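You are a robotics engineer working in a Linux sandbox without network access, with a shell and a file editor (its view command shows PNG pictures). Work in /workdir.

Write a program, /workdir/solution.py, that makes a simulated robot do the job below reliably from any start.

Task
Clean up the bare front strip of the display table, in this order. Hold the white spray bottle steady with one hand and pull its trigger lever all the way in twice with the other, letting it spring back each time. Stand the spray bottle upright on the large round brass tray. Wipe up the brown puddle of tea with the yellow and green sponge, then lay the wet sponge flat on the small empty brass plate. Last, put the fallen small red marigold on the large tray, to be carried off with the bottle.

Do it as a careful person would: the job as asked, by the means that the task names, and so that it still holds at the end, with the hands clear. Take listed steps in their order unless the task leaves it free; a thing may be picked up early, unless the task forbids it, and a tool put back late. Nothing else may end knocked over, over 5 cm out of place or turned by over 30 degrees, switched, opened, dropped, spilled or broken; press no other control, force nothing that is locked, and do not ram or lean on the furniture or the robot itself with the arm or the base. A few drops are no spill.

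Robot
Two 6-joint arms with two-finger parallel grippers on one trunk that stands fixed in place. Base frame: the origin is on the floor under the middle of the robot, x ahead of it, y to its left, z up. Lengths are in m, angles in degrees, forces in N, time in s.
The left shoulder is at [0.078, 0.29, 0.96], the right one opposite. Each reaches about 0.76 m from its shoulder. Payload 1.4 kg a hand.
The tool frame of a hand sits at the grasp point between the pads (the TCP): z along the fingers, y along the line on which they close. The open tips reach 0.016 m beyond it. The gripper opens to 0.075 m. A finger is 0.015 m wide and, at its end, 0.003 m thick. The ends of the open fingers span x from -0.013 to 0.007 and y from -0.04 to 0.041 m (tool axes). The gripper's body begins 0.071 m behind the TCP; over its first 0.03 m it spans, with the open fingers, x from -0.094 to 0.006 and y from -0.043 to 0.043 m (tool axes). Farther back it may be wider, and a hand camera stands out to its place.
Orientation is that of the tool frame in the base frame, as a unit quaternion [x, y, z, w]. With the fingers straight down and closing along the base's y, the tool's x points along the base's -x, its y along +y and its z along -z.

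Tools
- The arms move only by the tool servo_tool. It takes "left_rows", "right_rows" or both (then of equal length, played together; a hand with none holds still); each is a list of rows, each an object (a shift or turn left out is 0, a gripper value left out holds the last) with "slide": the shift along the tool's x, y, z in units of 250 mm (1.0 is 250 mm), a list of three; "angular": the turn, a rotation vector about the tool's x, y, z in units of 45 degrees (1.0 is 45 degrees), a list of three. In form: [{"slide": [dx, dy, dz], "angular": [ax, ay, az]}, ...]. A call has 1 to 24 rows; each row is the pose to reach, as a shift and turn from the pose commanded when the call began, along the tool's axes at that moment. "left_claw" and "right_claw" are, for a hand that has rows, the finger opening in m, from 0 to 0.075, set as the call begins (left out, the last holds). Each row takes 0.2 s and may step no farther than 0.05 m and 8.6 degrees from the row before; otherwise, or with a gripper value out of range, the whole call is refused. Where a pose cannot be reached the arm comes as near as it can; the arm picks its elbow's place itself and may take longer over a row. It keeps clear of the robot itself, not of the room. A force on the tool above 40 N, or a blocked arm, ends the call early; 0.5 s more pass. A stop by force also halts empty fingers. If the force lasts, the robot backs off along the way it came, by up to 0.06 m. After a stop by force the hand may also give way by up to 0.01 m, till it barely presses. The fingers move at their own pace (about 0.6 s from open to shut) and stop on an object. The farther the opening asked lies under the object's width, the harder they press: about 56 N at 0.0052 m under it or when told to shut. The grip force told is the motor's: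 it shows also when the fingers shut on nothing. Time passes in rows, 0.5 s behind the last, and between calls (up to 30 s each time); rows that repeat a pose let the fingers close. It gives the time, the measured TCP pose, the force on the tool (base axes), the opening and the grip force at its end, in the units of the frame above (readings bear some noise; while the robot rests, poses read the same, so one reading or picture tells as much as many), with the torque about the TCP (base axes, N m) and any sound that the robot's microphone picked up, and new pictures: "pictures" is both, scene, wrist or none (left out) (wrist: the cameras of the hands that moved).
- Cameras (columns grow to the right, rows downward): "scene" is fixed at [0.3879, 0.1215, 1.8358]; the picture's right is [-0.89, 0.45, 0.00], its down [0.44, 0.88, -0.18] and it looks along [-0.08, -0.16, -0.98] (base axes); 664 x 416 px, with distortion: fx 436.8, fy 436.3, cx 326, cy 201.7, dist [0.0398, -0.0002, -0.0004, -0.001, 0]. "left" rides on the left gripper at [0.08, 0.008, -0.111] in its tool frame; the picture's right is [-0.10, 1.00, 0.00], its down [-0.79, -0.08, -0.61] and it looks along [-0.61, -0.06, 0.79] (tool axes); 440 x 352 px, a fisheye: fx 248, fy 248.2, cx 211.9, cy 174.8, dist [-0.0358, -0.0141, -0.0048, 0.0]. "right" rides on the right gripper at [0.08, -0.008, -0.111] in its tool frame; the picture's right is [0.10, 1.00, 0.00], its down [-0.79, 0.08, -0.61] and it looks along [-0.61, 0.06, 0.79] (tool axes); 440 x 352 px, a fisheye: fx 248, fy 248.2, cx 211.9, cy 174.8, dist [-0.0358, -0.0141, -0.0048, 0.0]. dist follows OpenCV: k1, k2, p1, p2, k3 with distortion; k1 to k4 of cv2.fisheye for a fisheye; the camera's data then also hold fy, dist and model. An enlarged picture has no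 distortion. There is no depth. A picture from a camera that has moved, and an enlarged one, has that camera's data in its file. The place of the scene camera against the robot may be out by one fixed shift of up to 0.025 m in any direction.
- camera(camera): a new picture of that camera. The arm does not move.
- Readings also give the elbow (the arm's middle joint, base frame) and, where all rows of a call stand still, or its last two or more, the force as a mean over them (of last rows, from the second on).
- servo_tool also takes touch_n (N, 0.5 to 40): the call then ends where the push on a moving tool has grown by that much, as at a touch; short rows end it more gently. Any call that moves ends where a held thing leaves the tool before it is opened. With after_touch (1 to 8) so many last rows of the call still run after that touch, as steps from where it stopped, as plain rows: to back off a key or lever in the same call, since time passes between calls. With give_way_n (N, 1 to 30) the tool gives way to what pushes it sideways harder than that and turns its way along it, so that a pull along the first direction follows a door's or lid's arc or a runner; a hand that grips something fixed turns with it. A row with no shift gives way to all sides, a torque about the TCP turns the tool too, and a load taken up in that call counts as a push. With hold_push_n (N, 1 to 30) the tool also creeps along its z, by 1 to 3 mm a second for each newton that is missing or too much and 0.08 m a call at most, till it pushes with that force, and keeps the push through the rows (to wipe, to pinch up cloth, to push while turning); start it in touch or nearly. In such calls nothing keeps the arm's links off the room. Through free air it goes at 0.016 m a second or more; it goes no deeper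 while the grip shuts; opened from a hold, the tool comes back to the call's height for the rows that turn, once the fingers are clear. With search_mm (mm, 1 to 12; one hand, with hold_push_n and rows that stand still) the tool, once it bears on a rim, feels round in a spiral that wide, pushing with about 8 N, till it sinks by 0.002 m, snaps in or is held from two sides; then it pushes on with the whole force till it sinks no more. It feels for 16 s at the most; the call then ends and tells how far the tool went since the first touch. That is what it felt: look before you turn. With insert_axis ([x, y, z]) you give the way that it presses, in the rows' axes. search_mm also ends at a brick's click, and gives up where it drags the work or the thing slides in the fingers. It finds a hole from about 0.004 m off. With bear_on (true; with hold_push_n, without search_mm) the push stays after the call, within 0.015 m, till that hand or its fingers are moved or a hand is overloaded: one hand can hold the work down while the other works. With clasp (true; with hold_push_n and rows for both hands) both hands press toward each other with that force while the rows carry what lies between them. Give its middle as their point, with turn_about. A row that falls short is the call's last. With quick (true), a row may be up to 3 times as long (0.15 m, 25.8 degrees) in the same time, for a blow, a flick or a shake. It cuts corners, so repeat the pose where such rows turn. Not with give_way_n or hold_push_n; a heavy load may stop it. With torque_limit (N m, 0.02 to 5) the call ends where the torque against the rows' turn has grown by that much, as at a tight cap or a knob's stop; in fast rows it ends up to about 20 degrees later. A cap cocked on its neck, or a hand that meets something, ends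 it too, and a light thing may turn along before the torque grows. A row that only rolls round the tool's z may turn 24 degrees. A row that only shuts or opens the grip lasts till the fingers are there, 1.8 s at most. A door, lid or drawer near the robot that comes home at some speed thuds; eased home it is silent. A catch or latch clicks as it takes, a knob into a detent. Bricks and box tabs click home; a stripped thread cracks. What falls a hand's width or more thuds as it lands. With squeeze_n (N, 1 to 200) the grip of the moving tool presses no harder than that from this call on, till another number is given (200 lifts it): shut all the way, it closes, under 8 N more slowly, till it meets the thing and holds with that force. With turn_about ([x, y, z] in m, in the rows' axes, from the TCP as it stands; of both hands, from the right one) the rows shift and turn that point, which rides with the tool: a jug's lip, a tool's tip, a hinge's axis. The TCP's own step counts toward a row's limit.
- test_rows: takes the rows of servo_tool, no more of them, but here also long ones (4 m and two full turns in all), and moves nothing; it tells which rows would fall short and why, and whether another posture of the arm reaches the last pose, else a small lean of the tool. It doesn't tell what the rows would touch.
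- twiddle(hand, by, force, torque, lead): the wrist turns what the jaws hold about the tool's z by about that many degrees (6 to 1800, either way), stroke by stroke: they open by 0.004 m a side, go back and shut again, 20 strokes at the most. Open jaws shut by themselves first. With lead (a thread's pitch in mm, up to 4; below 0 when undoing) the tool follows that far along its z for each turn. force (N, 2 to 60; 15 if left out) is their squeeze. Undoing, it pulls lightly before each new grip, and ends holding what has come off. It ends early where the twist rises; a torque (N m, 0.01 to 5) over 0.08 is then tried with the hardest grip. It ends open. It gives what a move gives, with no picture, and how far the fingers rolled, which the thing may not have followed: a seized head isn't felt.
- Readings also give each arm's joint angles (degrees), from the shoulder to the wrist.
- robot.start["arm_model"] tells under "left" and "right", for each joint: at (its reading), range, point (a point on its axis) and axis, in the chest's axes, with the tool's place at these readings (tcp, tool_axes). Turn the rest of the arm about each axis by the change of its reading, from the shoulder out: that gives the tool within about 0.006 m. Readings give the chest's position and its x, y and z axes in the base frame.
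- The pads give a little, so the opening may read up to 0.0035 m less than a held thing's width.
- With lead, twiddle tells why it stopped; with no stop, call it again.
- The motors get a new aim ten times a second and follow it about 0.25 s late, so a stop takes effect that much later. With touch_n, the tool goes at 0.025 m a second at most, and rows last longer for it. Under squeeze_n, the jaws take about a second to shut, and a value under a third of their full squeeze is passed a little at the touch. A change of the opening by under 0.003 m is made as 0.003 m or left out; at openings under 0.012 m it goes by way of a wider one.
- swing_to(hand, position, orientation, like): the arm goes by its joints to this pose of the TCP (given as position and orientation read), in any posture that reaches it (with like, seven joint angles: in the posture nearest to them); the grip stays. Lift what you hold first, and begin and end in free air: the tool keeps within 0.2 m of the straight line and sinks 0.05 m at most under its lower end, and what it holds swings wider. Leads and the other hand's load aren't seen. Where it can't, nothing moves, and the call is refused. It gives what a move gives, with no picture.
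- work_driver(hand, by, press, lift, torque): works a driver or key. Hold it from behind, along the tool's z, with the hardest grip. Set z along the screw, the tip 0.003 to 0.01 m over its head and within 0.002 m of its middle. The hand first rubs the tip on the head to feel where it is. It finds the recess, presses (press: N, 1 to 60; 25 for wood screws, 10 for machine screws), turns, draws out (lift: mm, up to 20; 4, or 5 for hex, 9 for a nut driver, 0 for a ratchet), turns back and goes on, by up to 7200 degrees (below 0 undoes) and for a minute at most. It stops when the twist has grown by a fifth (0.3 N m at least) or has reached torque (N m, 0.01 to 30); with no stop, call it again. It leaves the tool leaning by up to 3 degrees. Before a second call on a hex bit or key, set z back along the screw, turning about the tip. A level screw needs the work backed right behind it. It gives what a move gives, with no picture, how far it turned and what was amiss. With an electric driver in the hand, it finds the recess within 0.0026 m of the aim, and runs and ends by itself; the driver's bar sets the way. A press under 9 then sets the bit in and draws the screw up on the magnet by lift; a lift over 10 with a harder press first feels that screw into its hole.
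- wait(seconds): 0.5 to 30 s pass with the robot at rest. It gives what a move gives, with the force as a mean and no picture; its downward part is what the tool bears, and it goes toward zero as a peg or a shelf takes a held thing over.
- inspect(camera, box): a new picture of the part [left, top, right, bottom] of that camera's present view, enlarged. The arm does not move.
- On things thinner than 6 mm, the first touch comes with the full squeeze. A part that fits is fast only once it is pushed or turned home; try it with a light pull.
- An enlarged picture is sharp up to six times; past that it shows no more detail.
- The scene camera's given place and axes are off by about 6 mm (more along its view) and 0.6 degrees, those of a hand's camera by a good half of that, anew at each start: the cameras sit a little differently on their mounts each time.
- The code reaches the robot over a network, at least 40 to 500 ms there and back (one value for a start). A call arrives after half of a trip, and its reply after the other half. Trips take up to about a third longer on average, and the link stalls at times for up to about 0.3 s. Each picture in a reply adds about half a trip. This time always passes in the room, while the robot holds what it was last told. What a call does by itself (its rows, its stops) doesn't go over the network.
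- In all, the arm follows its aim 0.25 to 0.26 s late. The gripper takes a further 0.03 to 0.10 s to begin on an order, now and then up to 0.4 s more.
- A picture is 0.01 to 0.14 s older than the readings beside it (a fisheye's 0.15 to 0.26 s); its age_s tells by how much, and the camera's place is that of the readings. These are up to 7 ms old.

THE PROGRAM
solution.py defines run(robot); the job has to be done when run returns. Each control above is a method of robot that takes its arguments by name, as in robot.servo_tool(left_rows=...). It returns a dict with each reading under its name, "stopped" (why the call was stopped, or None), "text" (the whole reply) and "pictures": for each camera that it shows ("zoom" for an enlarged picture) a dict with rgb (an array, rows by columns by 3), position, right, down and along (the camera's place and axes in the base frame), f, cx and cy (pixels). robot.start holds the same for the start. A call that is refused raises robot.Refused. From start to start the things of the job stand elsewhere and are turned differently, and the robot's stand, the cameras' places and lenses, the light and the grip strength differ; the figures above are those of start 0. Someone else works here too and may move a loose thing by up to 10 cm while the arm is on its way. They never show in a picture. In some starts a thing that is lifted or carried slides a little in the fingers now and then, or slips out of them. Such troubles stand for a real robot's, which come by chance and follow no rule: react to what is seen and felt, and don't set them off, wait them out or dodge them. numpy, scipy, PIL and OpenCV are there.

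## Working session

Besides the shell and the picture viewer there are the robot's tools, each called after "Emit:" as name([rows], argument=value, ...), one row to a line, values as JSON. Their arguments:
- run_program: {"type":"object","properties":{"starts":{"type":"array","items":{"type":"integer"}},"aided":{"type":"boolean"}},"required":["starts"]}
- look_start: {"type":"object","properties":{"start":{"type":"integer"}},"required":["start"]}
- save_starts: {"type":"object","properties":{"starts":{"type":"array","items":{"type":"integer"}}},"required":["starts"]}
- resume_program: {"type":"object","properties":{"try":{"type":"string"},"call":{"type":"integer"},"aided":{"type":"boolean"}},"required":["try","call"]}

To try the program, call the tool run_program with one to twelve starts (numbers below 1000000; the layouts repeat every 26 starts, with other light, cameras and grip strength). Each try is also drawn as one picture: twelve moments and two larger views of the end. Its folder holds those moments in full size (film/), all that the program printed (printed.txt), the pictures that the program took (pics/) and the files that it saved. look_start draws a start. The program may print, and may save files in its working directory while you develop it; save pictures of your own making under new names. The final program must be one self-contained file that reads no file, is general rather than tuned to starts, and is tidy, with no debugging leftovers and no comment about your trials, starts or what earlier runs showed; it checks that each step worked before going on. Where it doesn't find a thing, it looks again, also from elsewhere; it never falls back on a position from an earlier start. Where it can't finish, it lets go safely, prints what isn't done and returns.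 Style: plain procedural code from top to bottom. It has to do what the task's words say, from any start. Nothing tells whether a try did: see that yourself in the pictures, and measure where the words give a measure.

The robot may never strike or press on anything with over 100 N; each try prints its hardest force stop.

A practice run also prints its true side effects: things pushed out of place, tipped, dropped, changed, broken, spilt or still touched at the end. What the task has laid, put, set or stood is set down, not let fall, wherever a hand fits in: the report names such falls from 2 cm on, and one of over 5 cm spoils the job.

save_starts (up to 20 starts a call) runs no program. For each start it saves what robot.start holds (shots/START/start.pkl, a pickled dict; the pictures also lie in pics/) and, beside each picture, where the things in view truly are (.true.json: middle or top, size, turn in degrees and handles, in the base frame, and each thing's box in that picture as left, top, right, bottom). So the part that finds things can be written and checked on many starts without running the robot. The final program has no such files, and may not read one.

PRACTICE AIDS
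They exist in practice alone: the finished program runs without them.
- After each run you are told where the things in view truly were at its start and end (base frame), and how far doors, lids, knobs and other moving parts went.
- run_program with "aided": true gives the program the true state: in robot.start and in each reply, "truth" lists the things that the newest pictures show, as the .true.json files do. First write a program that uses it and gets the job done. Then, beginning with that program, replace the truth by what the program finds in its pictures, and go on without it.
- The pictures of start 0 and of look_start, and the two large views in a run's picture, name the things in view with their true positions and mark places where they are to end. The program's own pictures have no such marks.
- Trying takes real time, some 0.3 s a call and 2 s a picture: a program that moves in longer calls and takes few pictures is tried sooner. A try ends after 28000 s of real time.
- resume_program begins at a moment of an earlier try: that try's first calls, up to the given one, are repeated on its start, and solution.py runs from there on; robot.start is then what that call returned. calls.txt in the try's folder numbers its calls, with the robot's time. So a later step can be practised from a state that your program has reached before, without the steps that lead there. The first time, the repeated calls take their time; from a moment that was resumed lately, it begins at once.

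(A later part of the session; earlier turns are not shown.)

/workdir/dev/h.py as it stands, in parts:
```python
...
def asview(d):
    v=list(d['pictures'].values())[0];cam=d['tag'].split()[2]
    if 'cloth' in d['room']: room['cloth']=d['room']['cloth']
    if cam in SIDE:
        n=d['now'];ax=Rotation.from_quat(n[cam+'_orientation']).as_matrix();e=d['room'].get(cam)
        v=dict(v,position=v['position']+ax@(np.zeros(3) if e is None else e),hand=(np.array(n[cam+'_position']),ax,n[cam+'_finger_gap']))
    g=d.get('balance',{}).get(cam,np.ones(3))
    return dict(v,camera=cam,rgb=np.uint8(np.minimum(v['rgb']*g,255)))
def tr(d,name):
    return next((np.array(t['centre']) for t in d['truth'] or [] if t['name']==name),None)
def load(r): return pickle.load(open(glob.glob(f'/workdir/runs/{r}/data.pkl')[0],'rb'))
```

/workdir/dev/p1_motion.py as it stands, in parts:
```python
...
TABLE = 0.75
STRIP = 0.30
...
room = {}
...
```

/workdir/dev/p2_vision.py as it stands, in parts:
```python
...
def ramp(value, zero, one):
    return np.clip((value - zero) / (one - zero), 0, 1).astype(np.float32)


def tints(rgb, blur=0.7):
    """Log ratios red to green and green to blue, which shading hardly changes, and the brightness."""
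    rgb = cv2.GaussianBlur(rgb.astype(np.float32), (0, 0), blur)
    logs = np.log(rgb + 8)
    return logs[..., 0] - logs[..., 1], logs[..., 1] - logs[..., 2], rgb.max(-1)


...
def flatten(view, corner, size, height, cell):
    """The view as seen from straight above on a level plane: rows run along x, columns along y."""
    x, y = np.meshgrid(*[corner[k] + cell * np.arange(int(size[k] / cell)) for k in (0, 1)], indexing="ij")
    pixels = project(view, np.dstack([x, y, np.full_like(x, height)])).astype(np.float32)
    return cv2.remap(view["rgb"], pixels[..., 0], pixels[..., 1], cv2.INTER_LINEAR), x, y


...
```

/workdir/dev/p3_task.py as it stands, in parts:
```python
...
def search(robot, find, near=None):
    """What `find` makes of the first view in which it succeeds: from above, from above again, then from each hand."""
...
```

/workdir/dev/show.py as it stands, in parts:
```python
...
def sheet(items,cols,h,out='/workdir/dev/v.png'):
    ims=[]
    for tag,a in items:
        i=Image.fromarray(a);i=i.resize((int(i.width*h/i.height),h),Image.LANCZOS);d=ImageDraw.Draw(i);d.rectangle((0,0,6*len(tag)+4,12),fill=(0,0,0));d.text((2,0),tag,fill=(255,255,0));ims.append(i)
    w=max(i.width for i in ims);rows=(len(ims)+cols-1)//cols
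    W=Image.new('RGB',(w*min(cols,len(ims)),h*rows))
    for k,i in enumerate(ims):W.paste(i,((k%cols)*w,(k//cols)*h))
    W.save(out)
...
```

View /workdir/dev/v.png

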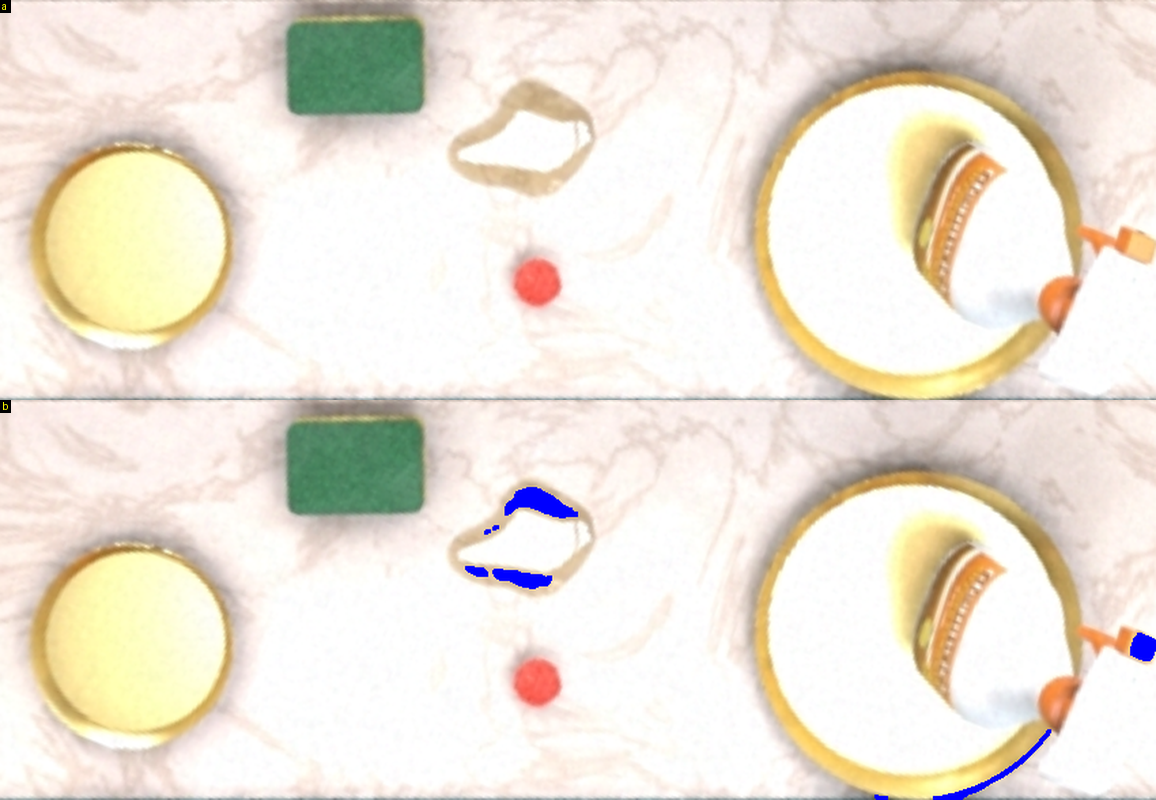

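```bash
cd /workdir && cat > dev/t16.py <<'E'
exec(open('/workdir/dev/h.py').read())
items=[]
def qmap(v,c):
    rgb,x,y=flatten(v,(room['cloth']-STRIP,c[1]-.11),(STRIP-.006,.22),TABLE,.001)
    warm,yellow,bright=tints(rgb,1.2)
    q=yellow-.75*warm;ok=(bright>100)&(bright<250)
    q0=np.median(q[ok]);q=(q-q0)*ok
    o=np.uint8(np.dstack([ramp(q,.04,.05),ramp(q,.07,.08),ramp(q,.1,.11)])*255)
    return np.hstack([rgb,o]),q0
for r,pat,k,gain in (('018_start109','camera scene search',-1,1),('018_start14','inspect scene tea_left',0,1),('018_start14','inspect scene tea_left',0,1.3),('018_start106','inspect scene tea_left',0,1),('018_start106','inspect scene tea_left',0,1.2),
                ('017_start104','inspect scene tea_left',0,1),('017_start105','inspect scene tea_left',0,1),('018_start107','inspect scene tea_left',0,1),('018_start108','inspect scene tea_left',0,1),('018_start110','camera scene search',1,1),('018_start108','camera scene search',1,1),('016_start18','inspect scene tea_left',0,1)):
    d=[d for d in load(r) if re.search(pat,d['tag'])][k];v=asview(d);v['rgb']=np.uint8(np.minimum(v['rgb']*float(gain),255))
    m=next(tr(e,'red marigold') for e in load(r) if tr(e,'red marigold') is not None)
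    im,q0=qmap(v,m);items.append((f'{r[9:]} x{gain} q0={q0:.3f}',im))
sheet(items,4,260)
E
python3 dev/t16.py
```

```text
(no output)
```

View /workdir/dev/v.png

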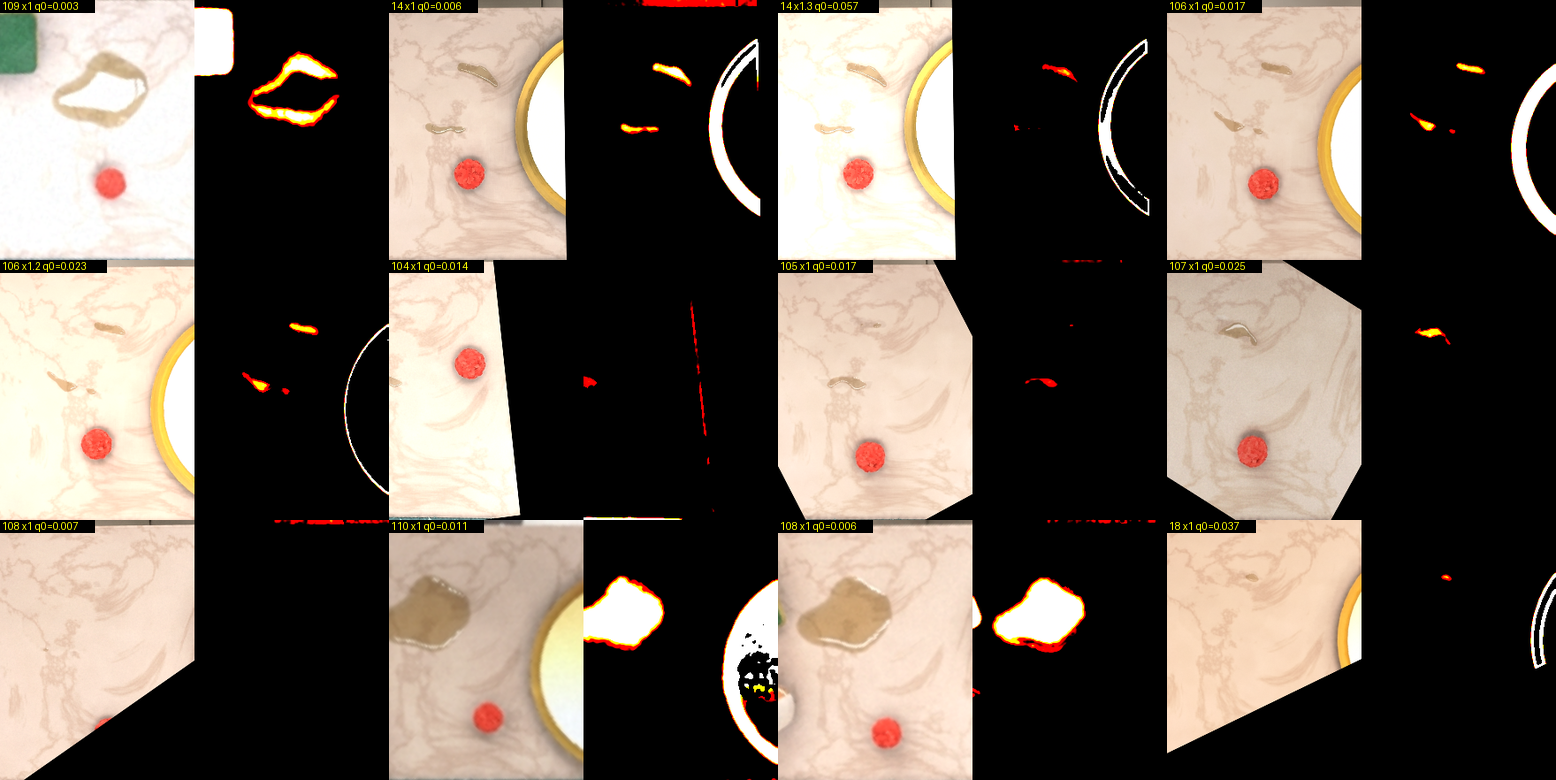

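```bash
cd /workdir && wc -l dev/p*.py && cat dev/p1_motion.py
```

```text
  203 dev/p1_motion.py
  457 dev/p2_vision.py
  244 dev/p3_old.py
  560 dev/p3_task.py
   80 dev/p4_dev.py
    8 dev/pics.py
 1552 total
import re

import cv2
import numpy as np
from scipy import ndimage
from scipy.spatial.transform import Rotation

UP = np.array([0.0, 0.0, 1.0])
SIDE = {"left": 1.0, "right": -1.0}
JOINTS = [0, 1, 3, 4, 5, 6]
STIFFNESS = np.array([80.0, 80.0, 80.0, 10.0, 10.0, 10.0])
ORANGE, WHITE, LABEL = (255, 0, 0), (0, 255, 0), (0, 0, 255)
TABLE = 0.75
STRIP = 0.30
MARBLE_TINTS = (0.12, 0.10)
COLLAR = 0.219
BOTTLE_WEIGHT = 8.0
DISH_FLOOR = 0.0045
SPONGE = (0.09, 0.06, 0.032)
TRAY, PLATE = (0.115, 0.02), (0.072, 0.016)

now = {}
aim = {}
room = {}
shift = {}
mount = {}
balance = {}


def heading(azimuth):
    return np.array([np.cos(np.radians(azimuth)), np.sin(np.radians(azimuth)), 0.0])


def azimuth_of(vector):
    return np.degrees(np.arctan2(vector[1], vector[0]))


def wrap(angle, period=360.0):
    return (angle + period / 2) % period - period / 2


def turn(degrees):
    """Rotation matrix of a rotation vector given in degrees."""
    return cv2.Rodrigues(np.radians(np.asarray(degrees, float)))[0]


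def turn_of(matrix):
    return Rotation.from_matrix(matrix).as_rotvec(degrees=True)


def attitude(azimuth, pitch, roll=0.0):
    """Tool axes with the fingers pointing to `azimuth`, `pitch` below level, closing sideways."""
    along = heading(azimuth) * np.cos(np.radians(pitch)) - UP * np.sin(np.radians(pitch))
    across = heading(azimuth + 90)
    return turn(roll * heading(azimuth)) @ np.column_stack([np.cross(across, along), across, along])


def tool(hand):
    return np.array(now[hand + "_position"]), Rotation.from_quat(now[hand + "_orientation"]).as_matrix()


def joints(hand):
    return np.array(now[hand + "_joint angles"])[JOINTS]


def gap(hand):
    return now[hand + "_finger_gap"]


def forward(hand, angles):
    """Tool place and axes, and each joint's point and axis, at these joint angles."""
    model = now["arm_model"][hand]
    axes, shift = np.eye(3), np.array(now["chest position"], float)
    points, hinges = [], []
    for angle, index in zip(angles, JOINTS):
        point, hinge = np.array(model["point"][index]), np.array(model["axis"][index])
        points.append(axes @ point + shift)
        hinges.append(axes @ hinge)
        step = turn(hinge * (angle - model["at"][index]))
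        shift = shift + axes @ (point - step @ point)
        axes = axes @ step
    return axes @ model["tcp"] + shift, axes @ np.array(model["tool_axes"]).T, np.array(points), np.array(hinges)


def shoulder(hand):
    return np.array(now["arm_model"][hand]["point"][0]) * [1, 1, 0]


def outward(hand, place):
    return azimuth_of(np.asarray(place) - shoulder(hand))


def inverse(hand, place, axes):
    """Joint angles for a pose, and the degrees left to the nearest joint limit (below 0: out of reach)."""
    low, high = np.array(now["arm_model"][hand]["range"])[JOINTS].T
    angles = np.array([-SIDE[hand] * outward(hand, place - 0.15 * axes[:, 2]), 30, 80, 20, 90, 0.0])
    for _ in range(40):
        at, at_axes, points, hinges = forward(hand, angles)
        error = np.r_[place - at, 0.2 * np.radians(turn_of(axes @ at_axes.T))]
        if np.linalg.norm(error) < 3e-4:
            straight_elbow = (angles[2] - 25) / 2
            return angles, min((angles - low).min(), (high - angles).min(), straight_elbow)
        jacobian = np.vstack([np.cross(hinges, at - points).T, 0.2 * hinges.T])
        step = np.degrees(jacobian.T @ np.linalg.solve(jacobian @ jacobian.T + 1e-4 * np.eye(6), error))
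        angles = np.clip(angles + step * min(1, 25 / np.abs(step).max()), low, high)
    return angles, -5 - 500 * np.linalg.norm(error)


def leeway(hand, place, axes):
    return inverse(hand, place, axes)[1]


def braced(hand, place, axes, load):
    """The pose to command so that the soft joints come to (place, axes) with `load` newtons hanging there."""
    angles = inverse(hand, place, axes)[0]
    at, at_axes, points, hinges = forward(hand, angles)
    lifted = forward(hand, angles + np.degrees(np.cross(hinges, at - points) @ (load * UP) / STIFFNESS))
    return place + lifted[0] - at, lifted[1] @ at_axes.T @ axes


def line(start, end, step, angle):
    shift, twist = end[0] - start[0], turn_of(start[1].T @ end[1])
    count = int(max(1, np.ceil(np.linalg.norm(shift) / step), np.ceil(np.linalg.norm(twist) / angle)))
    return [(start[0] + shift * part, start[1] @ turn(twist * part)) for part in np.arange(1, count + 1) / count]


def command(robot, hand, waypoints, step=0.02, angle=6.0, claw=None, **options):
    """Lead the commanded pose straight through (place, axes) waypoints. True unless the robot stopped on the way."""
    poses = []
    for start, end in zip([aim[hand], *waypoints], waypoints):
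        poses += line(start, end, step, angle)
    if claw is not None:
        options[hand + "_claw"] = claw
    while poses:
        origin, frame = aim[hand]
        options[hand + "_rows"] = [{"slide": (frame.T @ (place - origin) / 0.25).tolist(),
                                    "angular": (turn_of(frame.T @ axes) / 45).tolist()} for place, axes in poses[:24]]
        now.update({"heard": None, **robot.servo_tool(**options)})
        if now["stopped"]:
            aim[hand] = tool(hand)
            return False
        short = re.search(r"out of reach.*?row (\d+)", now["text"])
        played = int(short[1]) if short else len(poses[:24])
        aim[hand], poses = poses[played - 1], poses[played:]
    return True


def move(robot, hand, place, axes=None, **options):
    """Move by what lies between the measured pose and the goal, so that a steady sag is carried along."""
    at, at_axes = tool(hand)
    goal_axes = aim[hand][1] if axes is None else axes @ at_axes.T @ aim[hand][1]
    return command(robot, hand, [(aim[hand][0] + place - at, goal_axes)], **options)


def settle(robot, hand, place, axes, within=0.002, tries=4, step=0.015, **options):
    """Move, then correct what joint friction and the load have left over."""
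    if leeway(hand, place, axes) < -10:
        return False
    for _ in range(tries):
        if not move(robot, hand, place, axes, step=step, **options):
            return False
        if np.linalg.norm(tool(hand)[0] - place) < within:
            break
    return np.linalg.norm(tool(hand)[0] - place) < 0.02


def grip(robot, hand, opening, rows=5, **options):
    return command(robot, hand, [aim[hand]] * rows, claw=opening, **options)


def sweep(robot, hand, waypoints, **options):
    """Move through joint-space waypoints."""
    aim[hand], angles = tool(hand), joints(hand)
    poses = [forward(hand, angles)[:2]]
    for target in waypoints:
        fine = [forward(hand, angles + (target - angles) * part)[:2] for part in np.linspace(0, 1, 121)]
        for before, pose in zip(fine, fine[1:]):
            if np.linalg.norm(pose[0] - poses[-1][0]) > 0.04 or np.linalg.norm(turn_of(poses[-1][1].T @ pose[1])) > 8:
                poses.append(before)
        poses.append(fine[-1])
        angles = target
    return command(robot, hand, poses[1:], 0.042, 8.2, **options)


def folded(hand, azimuth):
    """Joint angles with the hand drawn in and high, clear of all that stands on the table."""
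    return inverse(hand, shoulder(hand) + 0.21 * heading(azimuth) + 1.07 * UP, attitude(azimuth, 60))[0]


def fold_to(robot, hand, azimuth, beyond=(), **options):
    facing = -SIDE[hand] * joints(hand)[0]
    return sweep(robot, hand, [folded(hand, facing), folded(hand, azimuth), *beyond], **options)


def park(robot, hand):
    return fold_to(robot, hand, 65 * SIDE[hand])


def reach(robot, hand, place, axes, rise, **options):
    """Draw the arm in, swing it round and come down to the pose from `rise` above it."""
    angles = inverse(hand, place, axes)[0]
    above = inverse(hand, place + rise * UP, axes)[0]
    return fold_to(robot, hand, -SIDE[hand] * angles[0], [above, angles], **options)
```

```bash
cd /workdir && cat dev/p2_vision.py
```

```text
def project(view, points):
    points = np.asarray(points, float) - view["position"]
    x, y, z = points @ view["right"], points @ view["down"], points @ view["along"]
    if view.get("model") == "fisheye":
        radius = np.maximum(np.hypot(x, y), 1e-9)
        angle = np.arctan2(radius, z)
        scale = angle * np.polyval([*view["dist"][::-1], 1], np.minimum(angle, 1.25) ** 2) / radius
    else:
        z = np.maximum(z, 1e-3)
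        k1, k2 = view.get("dist", (0, 0))[:2]
        scale = np.polyval([k2, k1, 1], (x * x + y * y) / (z * z)) / z
    return np.stack([view["f"] * x * scale + view["cx"], view.get("fy", view["f"]) * y * scale + view["cy"]], -1)


def scale_at(view, point):
    """Pixels to a metre at that point."""
    return np.linalg.norm(project(view, point + 0.001 * view["right"]) - project(view, point)) * 1000


def ramp(value, zero, one):
    return np.clip((value - zero) / (one - zero), 0, 1).astype(np.float32)


def tints(rgb, blur=0.7):
    """Log ratios red to green and green to blue, which shading hardly changes, and the brightness."""
    rgb = cv2.GaussianBlur(rgb.astype(np.float32), (0, 0), blur)
    logs = np.log(rgb + 8)
    return logs[..., 0] - logs[..., 1], logs[..., 1] - logs[..., 2], rgb.max(-1)


def mount_error(view, place, axes, opening):
    """How far a hand's camera sits off its given place, in tool axes, from where it sees the fingertips."""
    tips = np.array([place + axes @ [0.006, side * (opening / 2 + 0.002), 0.0145] for side in (-1, 1)])
    seen = []
    for column, row in project(view, tips).astype(int):
        window = cv2.resize(view["rgb"][row - 25:row + 45, column - 35:column + 35], None, fx=3, fy=3,
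                            interpolation=cv2.INTER_CUBIC)
        warm, _, bright = tints(window, 1.5)
        finger = bright[-30:] < np.percentile(bright[-30:], 15)
        grey = ((bright < 0.55 * bright[-30:][finger].mean() + 0.45 * np.percentile(bright[:60], 60))
                & (warm > np.median(warm[-30:][finger]) - 0.18))
        labels = ndimage.label(ndimage.binary_opening(grey, np.ones((4, 4))))[0]
        rows, columns = np.nonzero(labels == max(1, np.bincount(labels[-1], labels[-1] > 0).argmax()))
        if len(rows) < 600 or rows.min() == 0 or (rows < rows.min() + 24).sum() > 600:
            return None
        seen.append([column - 35 + (columns[rows < rows.min() + 9].mean() - 1) / 3, row - 25 + (rows.min() - 1) / 3])
    slopes = np.array([(project(view, tips - 0.001 * axis) - project(view, tips)).ravel() * 1000 for axis in axes.T])
    error = np.linalg.lstsq(slopes.T, (seen - project(view, tips)).ravel(), rcond=None)[0]
    return error if np.linalg.norm(error) < 0.016 else None


def ring(radius_x, radius_y, height, squareness=2.0, count=24):
    angles = np.linspace(0, 2 * np.pi, count, endpoint=False)
    x, y = np.cos(angles), np.sin(angles)
    norm = (np.abs(x) ** squareness + np.abs(y) ** squareness) ** (1 / squareness)
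    return np.column_stack([radius_x * x / norm, radius_y * y / norm, np.full(count, height)])


def drum(radius, low, high):
    return np.vstack([ring(radius, radius, low), ring(radius, radius, high)])


def slab(outline, width):
    return np.array([[x, side * width / 2, z] for x, z in outline for side in (-1, 1)])


def render(view, parts, place, axes):
    """Picture of convex parts at a pose, painted in their order."""
    canvas = np.zeros(view["rgb"].shape, np.uint8)
    for points, paint in parts:
        pixels = np.clip(project(view, points @ axes.T + place), -3000, 3000)
        cv2.fillConvexPoly(canvas, cv2.convexHull(np.int32(pixels * 16)), paint, cv2.LINE_AA, 4)
    return canvas.astype(np.float32) / 255


def render_bottle(view, place, axes, pulled=0.0):
    """The bottle, its origin in the middle of the collar and its x towards the nozzle."""
    ahead, _, above = axes.T @ (view["position"] - place)
    body = [(np.vstack([ring(0.053, 0.029, -COLLAR, 2.6), ring(0.053, 0.029, -0.122, 2.6)]), LABEL),
            (np.vstack([ring(0.053, 0.029, -0.122, 2.6), ring(0.046, 0.027, -0.103, 2.5),
                        ring(0.015, 0.014, -0.040)]), WHITE)]
    neck = [(drum(0.0144, -0.040, -0.0094), WHITE)]
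    collar = [(drum(0.017, -0.0094, 0.0094), ORANGE), (drum(0.011, 0.0094, 0.022), ORANGE)]
    tail = [(slab([(-0.019, 0.020), (-0.019, 0.051), (-0.031, 0.043), (-0.040, 0.012), (-0.035, 0.009)], 0.024), WHITE)]
    head = [(slab([(-0.019, 0.020), (0.0456, 0.029), (0.0456, 0.051), (-0.019, 0.051)], 0.024), WHITE)]
    nozzle = [(slab([(0.0456, 0.0335), (0.0597, 0.0335), (0.0597, 0.0473), (0.0456, 0.0473)], 0.0156), ORANGE)]
    pivot = np.array([0.0365, 0, 0.029])
    lever = [((slab(outline, 0.0134) - pivot) @ turn([0, pulled, 0]).T + pivot, ORANGE)
             for outline in ([(0.0346, 0.028), (0.0416, 0.028), (0.0489, 0.002), (0.0421, 0.002)],
                             [(0.0489, 0.002), (0.0421, 0.002), (0.0405, -0.019), (0.0453, -0.019)])]
    column = neck + collar if above > -0.0094 else collar + neck
    middle = tail + column + lever if ahead > -0.019 else lever + column + tail
    top = head + nozzle if ahead > 0.0456 else nozzle + head
    return render(view, body + middle + top if above > 0.022 + 0.14 * ahead else body + top + middle, place, axes)


def fingers_seen(view):
    """Where the camera's own fingers hide the view, 0 to 1."""
    if "hand" not in view:
        return np.zeros(view["rgb"].shape[:2], np.float32)
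    place, axes, opening = view["hand"]
    blade = np.array([[0.008, -0.001, 0.017], [-0.003, -0.001, 0.017], [0.008, 0.004, 0.017], [-0.065, -0.001, -0.05],
                      [0.011, -0.001, -0.055], [0.011, 0.03, -0.055], [-0.06, 0.03, -0.055]]) + [0, opening / 2, 0]
    return render(view, [(blade, WHITE), (blade * [1, -1, 1], WHITE)], place, axes)[..., 1]


def fit_shape(draw, evidence, weight, guess, steps, spreads, blurs):
    """Least-squares fit of the drawing `draw(values)` to the evidence, from coarse to fine.

    `spreads` says how far each value is expected to lie from its guess; `blurs` are in pixels."""
    values, steps, spreads = np.array(guess, float), np.array(steps, float), np.array(spreads, float)
    for blur in blurs:
        for _ in range(4):
            def misfit(at):
                return cv2.GaussianBlur((draw(at) - evidence) * weight, (0, 0), blur).ravel()
            residual = misfit(values)
            slopes = np.array([(misfit(values + step) - misfit(values - step)) / 2 for step in np.diag(steps)])
            normal = slopes @ slopes.T
            noise = 1.0 * blur
            prior = noise * (steps / spreads) ** 2
            change = np.linalg.solve(normal + np.diag(prior), -slopes @ residual - prior * (values - guess) / steps)
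            values += steps * change * min(1, 8 / max(np.abs(change).max(), 1e-9))
            if np.abs(change).max() < 0.15:
                break
    return values


def bottle_colours(rgb):
    """How surely each pixel is the bottle's orange, and its white."""
    red, green, blue = cv2.split(cv2.GaussianBlur(rgb.astype(np.float32), (0, 0), 0.8))
    hue = (green - blue) / np.maximum(red - blue, 1)
    orange = (ramp((red - blue) / (red + 8), 0.33, 0.47) * ramp(hue, 0.2, 0.3) * ramp(hue, 0.62, 0.52)
              * ramp(red, 60, 90))
    warm, yellow, bright = tints(rgb)
    return orange, ramp(warm + yellow, 0.21, 0.11) * ramp(np.hypot(warm, yellow), 0.24, 0.16) * ramp(bright, 90, 130)


def crop(view, points, margin, longest=200):
    """The part of a view round some points, shrunk if it is large."""
    pixels = project(view, points)
    left, top = np.maximum(pixels.min(0) - margin, 0).astype(int)
    right, bottom = np.maximum(pixels.max(0) + margin, 0).astype(int)
    rgb = view["rgb"][top:bottom, left:right]
    if min(rgb.shape[:2]) < 12:
        return None
    factor = min(1.0, longest / max(rgb.shape))
    return dict(view, rgb=cv2.resize(rgb, None, fx=factor, fy=factor, interpolation=cv2.INTER_AREA),
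                f=view["f"] * factor, fy=view.get("fy", view["f"]) * factor,
                cx=(view["cx"] - left + 0.5) * factor - 0.5, cy=(view["cy"] - top + 0.5) * factor - 0.5)


def slide_template(pairs):
    """Best total match of (evidence, template) pairs of one size, and the pixel shift that gives it."""
    rows, columns = pairs[0][0].shape
    size = (2 * rows, 2 * columns)
    score = np.fft.irfft2(sum(np.fft.rfft2(evidence, size) * np.conj(np.fft.rfft2(template, size))
                              for evidence, template in pairs), size)
    row, column = np.unravel_index(score.argmax(), size)
    return score.max(), np.array([wrap(column, size[1]), wrap(row, size[0])])


def halo(mask, width):
    size = 2 * max(1, int(width)) + 1
    return cv2.dilate(mask, np.ones((size, size))) - mask


def bottle_match(view, place, axes, pulled=0.0):
    """Overlap of the model's orange with the picture's, and the white share of its white, each 0 to 1."""
    orange, white = bottle_colours(view["rgb"])
    drawn = render_bottle(view, place, axes, pulled) * (1 - fingers_seen(view))[..., None]
    shown = (drawn[..., 0] * orange).sum()
    spilt = (halo(drawn[..., 0], 0.003 * scale_at(view, place)) * orange * (1 - drawn[..., 2])).sum()
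    return shown / (drawn[..., 0].sum() + spilt + 1), (drawn[..., 1] * white).sum() / (drawn[..., 1].sum() + 1)


def fit_bottle(view, place, yaw, spreads, pulled=0.0):
    """Refine the collar's place, the bottle's axes and the lever's angle from a near guess."""
    orange_points = slab([(-0.017, -0.018), (-0.017, 0.022), (0.0597, -0.018), (0.0597, 0.048)], 0.034)
    view = crop(view, orange_points @ turn(UP * yaw).T + place, 0.014 * scale_at(view, place))
    if view is None:
        return None
    sharp = scale_at(view, place) * 0.001

    def pose(values):
        return values[:3], turn([*values[4:6], 0]) @ turn(UP * values[3]), values[6]

    def draw(values):
        at, axes, angle = pose(values)
        return render_bottle(view, at, axes, angle)[..., 0]

    label = render_bottle(view, place, turn(UP * yaw))[..., 2]
    weight = (1 - label - halo(label, 4 * sharp)) * (1 - fingers_seen(view))
    values = fit_shape(draw, bottle_colours(view["rgb"])[0], weight, [*place, yaw, 0, 0, pulled],
                       [0.001, 0.001, 0.001, 2, 2, 2, 2], spreads, np.maximum(0.8, sharp * np.array([3, 1.5, 0.7])))
    at, axes, angle = pose(values)
    return dict(place=at, yaw=values[3], lean=np.r_[values[4:6], 0], pulled=angle, match=bottle_match(view, at, axes, angle))


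def bottle_from_hand(view, place, yaw):
    """The bottle as a hand's camera sees it, searched for round where it is expected."""
    small = crop(view, place[None], 1000, 150)
    orange, white = bottle_colours(small["rgb"])
    best = (-np.inf, place)
    for factor in (0.87, 0.93, 1.0, 1.07, 1.15):
        at = view["position"] + (place - view["position"]) * factor
        drawn = render_bottle(small, at, turn(UP * yaw))
        near = np.float32(render(small, [(drum(0.06, -0.05, 0.06), WHITE)], at, np.eye(3))[..., 1])
        rim = halo(drawn[..., 0], 0.004 * scale_at(small, at))
        score, shift = slide_template([(2 * orange - 1, drawn[..., 0] - 0.4 * rim),
                                       (white - 1, 0.3 * drawn[..., 1] * near)])
        score = (score - 0.4 * rim.sum()) / (drawn[..., 0].sum() + 1)
        depth = (at - view["position"]) @ view["along"]
        if score > best[0]:
            best = (score, at + (shift[0] * view["right"] + shift[1] * view["down"]) * depth / small["f"])
    return fit_bottle(view, best[1], yaw, [0.02, 0.02, 0.02, 3, 3, 3, 0.05])


def flatten(view, corner, size, height, cell):
    """The view as seen from straight above on a level plane: rows run along x, columns along y."""
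    x, y = np.meshgrid(*[corner[k] + cell * np.arange(int(size[k] / cell)) for k in (0, 1)], indexing="ij")
    pixels = project(view, np.dstack([x, y, np.full_like(x, height)])).astype(np.float32)
    return cv2.remap(view["rgb"], pixels[..., 0], pixels[..., 1], cv2.INTER_LINEAR), x, y


def patch(inside, cell, half):
    """Template from a test on offsets along x and y."""
    offsets = cell * np.arange(-int(half / cell), int(half / cell) + 1)
    return np.float32(inside(*np.meshgrid(offsets, offsets, indexing="ij")))


def mean_over(evidence, template):
    return cv2.filter2D(evidence, -1, template / template.sum(), borderType=cv2.BORDER_CONSTANT)


def find_cloth(view):
    """A place on the edge at which the cloth begins."""
    rgb, x, _ = flatten(view, (0.25, -0.5), (0.65, 1.0), TABLE, 0.004)
    warm, yellow, bright = tints(rgb, 1.5)
    shown = bright > 0
    cloth = (shown & (warm - yellow < -0.15) & (warm < -0.05)).sum(1) / np.maximum(shown.sum(1), 60)
    return dict(place=np.array([x[np.argmax(cloth > 0.35), 0], 0, TABLE])) if cloth.max() > 0.35 else None


def strip_map(view, height, cell=0.002):
    return flatten(view, (room["cloth"] - STRIP - 0.04, -0.7), (STRIP + 0.18, 1.4), height, cell)


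def bare_tints(view):
    """The tints and the brightness of the bare top in this view."""
    warm, yellow, bright = tints(flatten(view, (room["cloth"] - 0.24, -0.7), (0.21, 1.4), TABLE, 0.004)[0], 1.0)
    bare = bright >= 0.75 * np.percentile(bright[bright >= min(60, bright.max())], 75)
    return np.median(warm[bare]), np.median(yellow[bare]), np.median(bright[bare])


def colour_gains(view):
    """Gains for red, green and blue that give the bare top its own pink, whatever the camera's colour cast."""
    *cast, bright = bare_tints(view)
    warm, yellow = np.subtract(MARBLE_TINTS, cast)
    if bright > 245 or max(abs(warm), abs(yellow)) > 0.2:
        return np.ones(3)
    gains = np.exp([warm, 0, -yellow])
    return gains * min(1 / gains.min(), 245 / bright / gains[0])


def bottle_from_above(view):
    """Places and yaws at which a white head with an orange nozzle shows, the likeliest first."""
    rgb, x, y = strip_map(view, TABLE + COLLAR + 0.049)
    orange, white = bottle_colours(rgb)
    scores = []
    yaws = np.arange(0, 360, 10)
    for yaw in yaws:
        def box(back, front, side):
            def inside(dx, dy):
                ahead = dx * heading(yaw)[0] + dy * heading(yaw)[1]
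                return (ahead > back) & (ahead < front) & (np.abs(dy * heading(yaw)[0] - dx * heading(yaw)[1]) < side)
            return patch(inside, 0.002, 0.075)
        scores.append(mean_over(white, box(-0.03, 0.043, 0.011)) * mean_over(orange, box(0.047, 0.057, 0.007)))
    best, which = np.max(scores, 0), np.argmax(scores, 0)
    peaks = np.argwhere((best == ndimage.maximum_filter(best, 9)) & (best > 0.1))
    found = []
    for row, column in sorted(peaks, key=lambda peak: -best[tuple(peak)])[:12]:
        place, yaw = np.array([x[row, column], y[row, column], TABLE + COLLAR]), yaws[which[row, column]]
        near = crop(view, place[None], 0.2 * scale_at(view, place), 400)
        found.append((np.prod(bottle_match(near, place, turn(UP * yaw))) + 0.3 * best[row, column], place, yaw))
    return [entry[1:] for entry in sorted(found, key=lambda entry: -entry[0])]


def sponge_green(rgb):
    warm, yellow, _ = tints(rgb)
    return ramp(warm, -0.1, -0.3) * ramp(yellow, 0.1, 0.22)


def marigold_red(rgb):
    warm, yellow, _ = tints(rgb)
    return ramp(warm, 0.45, 0.75) * ramp(warm - 2 * yellow, -0.1, 0.1)


def glare(rgb):
    return ramp(rgb.min(-1).astype(float), 230, 245)


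def brass(rgb, bare):
    """How surely each pixel is brass, and how much it tells: the grey arm and white things tell nothing."""
    warm, yellow, _ = tints(rgb)
    metal = ramp(yellow - bare[1] - 0.5 * np.minimum(warm - bare[0], 0), 0.06, 0.16)
    metal *= ramp(warm, -0.25, -0.1) * ramp(warm, 0.6, 0.45)
    colourless = ramp(warm - bare[0], -0.05, -0.09) * ramp(warm - bare[0], -0.35, -0.25)
    return metal, np.maximum(metal, 1 - colourless)


def sponge_pad(low=-0.006, high=0.0):
    """The green pad, or with other heights any layer of the sponge; origin in the middle of its top."""
    corners = [np.array([x * (SPONGE[0] / 2 - 0.007), y * (SPONGE[1] / 2 - 0.007), 0]) for x in (-1, 1) for y in (-1, 1)]
    return np.vstack([drum(0.007, low, high) + corner for corner in corners])


def dish_shape(radius, depth):
    return np.vstack([ring(radius, radius, 0, count=60), ring(radius - 0.012, radius - 0.012, -depth, count=60)])


def marigold_shape():
    return np.vstack([ring(radius, radius, height)
                      for radius, height in ((0.008, -0.011), (0.0155, -0.004), (0.0155, 0.003), (0.009, 0.011))])


def fit_solid(view, points, colours, place, yaw, spreads, blurs=(6, 3, 1)):
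    """Refine the place, yaw and lean of a convex thing of one colour; `colours` gives evidence and weight."""
    view = crop(view, points @ turn(UP * yaw).T + place, 0.03 * scale_at(view, place))
    if view is None:
        return None
    evidence, weight = colours(view)
    weight = weight * (1 - fingers_seen(view)) * (ndimage.maximum_filter(view["rgb"].max(-1), 3) > 12)

    def pose(values):
        return values[:3], turn([*values[4:], 0]) @ turn(UP * values[3])

    def draw(values):
        return render(view, [(points, WHITE)], *pose(values))[..., 1]

    sharp = 0.001 * scale_at(view, place)
    values = fit_shape(draw, evidence, weight, [*place, yaw, 0, 0], [0.001, 0.001, 0.001, 2, 2, 2], spreads,
                       np.maximum(0.8, sharp * np.array(blurs)))
    drawn = draw(values)
    spilt = (halo(drawn, 4 * sharp) * evidence * weight).sum()
    match = (drawn * evidence * weight).sum() / ((drawn * weight).sum() + spilt + 1)
    return dict(place=values[:3], yaw=values[3], lean=np.r_[values[4:], 0], match=match)


def peak(view, score, x, y, height):
    """The best place on a map, its score and its layer; only round the view's "near" if it has one."""
    if "near" in view:
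        score = score * (np.hypot(x - view["near"][0], y - view["near"][1]) < 0.07)
    best = np.unravel_index(score.argmax(), score.shape)
    return np.array([x[best[-2:]], y[best[-2:]], height]), score[best], best[0]


def find_sponge(view):
    rgb, x, y = strip_map(view, TABLE + SPONGE[2], 0.003)
    green = sponge_green(rgb)
    yaws, scores = np.arange(0, 180, 10), []
    for yaw in yaws:
        def box(margin):
            return patch(lambda dx, dy: (np.abs(dx * heading(yaw)[0] + dy * heading(yaw)[1]) < SPONGE[0] / 2 + margin)
                         & (np.abs(dy * heading(yaw)[0] - dx * heading(yaw)[1]) < SPONGE[1] / 2 + margin), 0.003, 0.08)
        scores.append(mean_over(green, box(0)) - mean_over(green, box(0.016) - box(0.003)))
    place, score, which = peak(view, np.array(scores) - 0.25 * (x > room["cloth"] + 0.01), x, y, TABLE + SPONGE[2])
    if score < 0.45:
        return None
    found = fit_solid(view, sponge_pad(), lambda part: (sponge_green(part["rgb"]), 1.0), place, yaws[which],
                      [0.02, 0.02, view_slack(view), 30, *[view_lean(view)] * 2])
    return found if found and found["match"] > 0.7 else None


def find_marigold(view):
    rgb, x, y = strip_map(view, TABLE + 0.014)
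    red = marigold_red(rgb)
    score = (mean_over(red, patch(lambda dx, dy: np.hypot(dx, dy) < 0.015, 0.002, 0.016))
             - 1.5 * mean_over(red, patch(lambda dx, dy: np.abs(np.hypot(dx, dy) - 0.029) < 0.005, 0.002, 0.035)))
    place, score, _ = peak(view, score - 0.3 * (x > room["cloth"] + 0.01), x, y, TABLE + 0.012)
    if score < 0.4:
        return None
    found = fit_solid(view, marigold_shape(), lambda part: (marigold_red(part["rgb"]), 1.0), place, 0,
                      [0.02, 0.02, view_slack(view), 0.01, 0.01, 0.01], (3, 1))
    return found if found and found["match"] > 0.6 else None


def find_dish(view, dish):
    radius, depth = dish
    bare = bare_tints(view)
    rgb, x, y = strip_map(view, TABLE + depth, 0.003)
    metal, weight = brass(rgb, bare)

    def band(evidence, inner, outer):
        return mean_over(evidence, patch(lambda dx, dy: (np.hypot(dx, dy) >= inner) & (np.hypot(dx, dy) < outer),
                                         0.003, outer))
    votes = (2 * metal - 1) * weight * (rgb.max(-1) > 0) * (1 - glare(rgb))
    score = (band(votes, radius - 0.014, radius - 0.002) + 0.3 * band(votes, 0, radius - 0.014)
             - 1.5 * band(metal, radius + 0.005, radius + 0.017) - 0.5 * band(metal, radius + 0.017, radius + 0.04))
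    place, score, _ = peak(view, score, x, y, TABLE + depth)
    if score < 0.25:
        return None

    def rim(part):
        metal, weight = brass(part["rgb"], bare)
        floor, within = (render(part, [(ring(size, size, 0), WHITE)], place, np.eye(3))[..., 1]
                         for size in (radius - 0.025, radius - 0.005))
        return metal, weight * (1 - floor) * (1 - within * glare(part["rgb"]))
    found = fit_solid(view, dish_shape(radius, depth), rim, place, 0,
                      [0.02, 0.02, view_slack(view), 0.01, *[view_lean(view)] * 2])
    return found if found and found["match"] > 0.55 else None


def without(view, *solids):
    """The view with the camera's own fingers and some convex solids blacked out."""
    hidden = fingers_seen(view) + render(view, [(solid, WHITE) for solid in solids], 0, np.eye(3))[..., 1]
    return dict(view, rgb=view["rgb"] * (hidden == 0)[..., None])


def find_tray(view):
    return find_dish(view, TRAY)


def find_plate(view):
    return find_dish(view, PLATE)


def view_slack(view):
    """How far the height of a thing on the table may seem off in this view."""
    return 0.015 if "hand" in view else 1e-4


def view_lean(view):
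    return 3.0 if "hand" in view else 0.01


def tea_spots(view, others):
    """Points of the strip that are brown with tea, one to a square millimetre, leaving out (place, radius) `others`."""
    bare = bare_tints(view)
    rgb, x, y = flatten(view, (room["cloth"] - STRIP, -0.7), (STRIP - 0.006, 1.4), TABLE, 0.001)
    warm, yellow, bright = tints(rgb, 1.2)
    free = (ndimage.minimum_filter(bright, 7) > 0) & (bright > 0.4 * bare[2])
    for place, radius in others:
        free &= np.hypot(x - place[0], y - place[1]) > radius
    tea = (yellow - bare[1] > 0.1 + 0.6 * np.maximum(warm - bare[0], 0)) & (np.abs(warm - bare[0] - 0.06) < 0.14)
    tea = ndimage.binary_opening(free & tea, np.ones((3, 3)))
    labels = ndimage.label(ndimage.maximum_filter(tea, 15))[0][tea]
    return np.column_stack([x[tea], y[tea], np.full(len(labels), TABLE)]), labels


def find_puddle(view, others):
    points, labels = tea_spots(view, others)
    if len(points) == 0 or np.bincount(labels).max() < 500:
        return None
    points = points[labels == np.bincount(labels).argmax()]
    return dict(place=(points.min(0) + points.max(0)) / 2, points=points)
```

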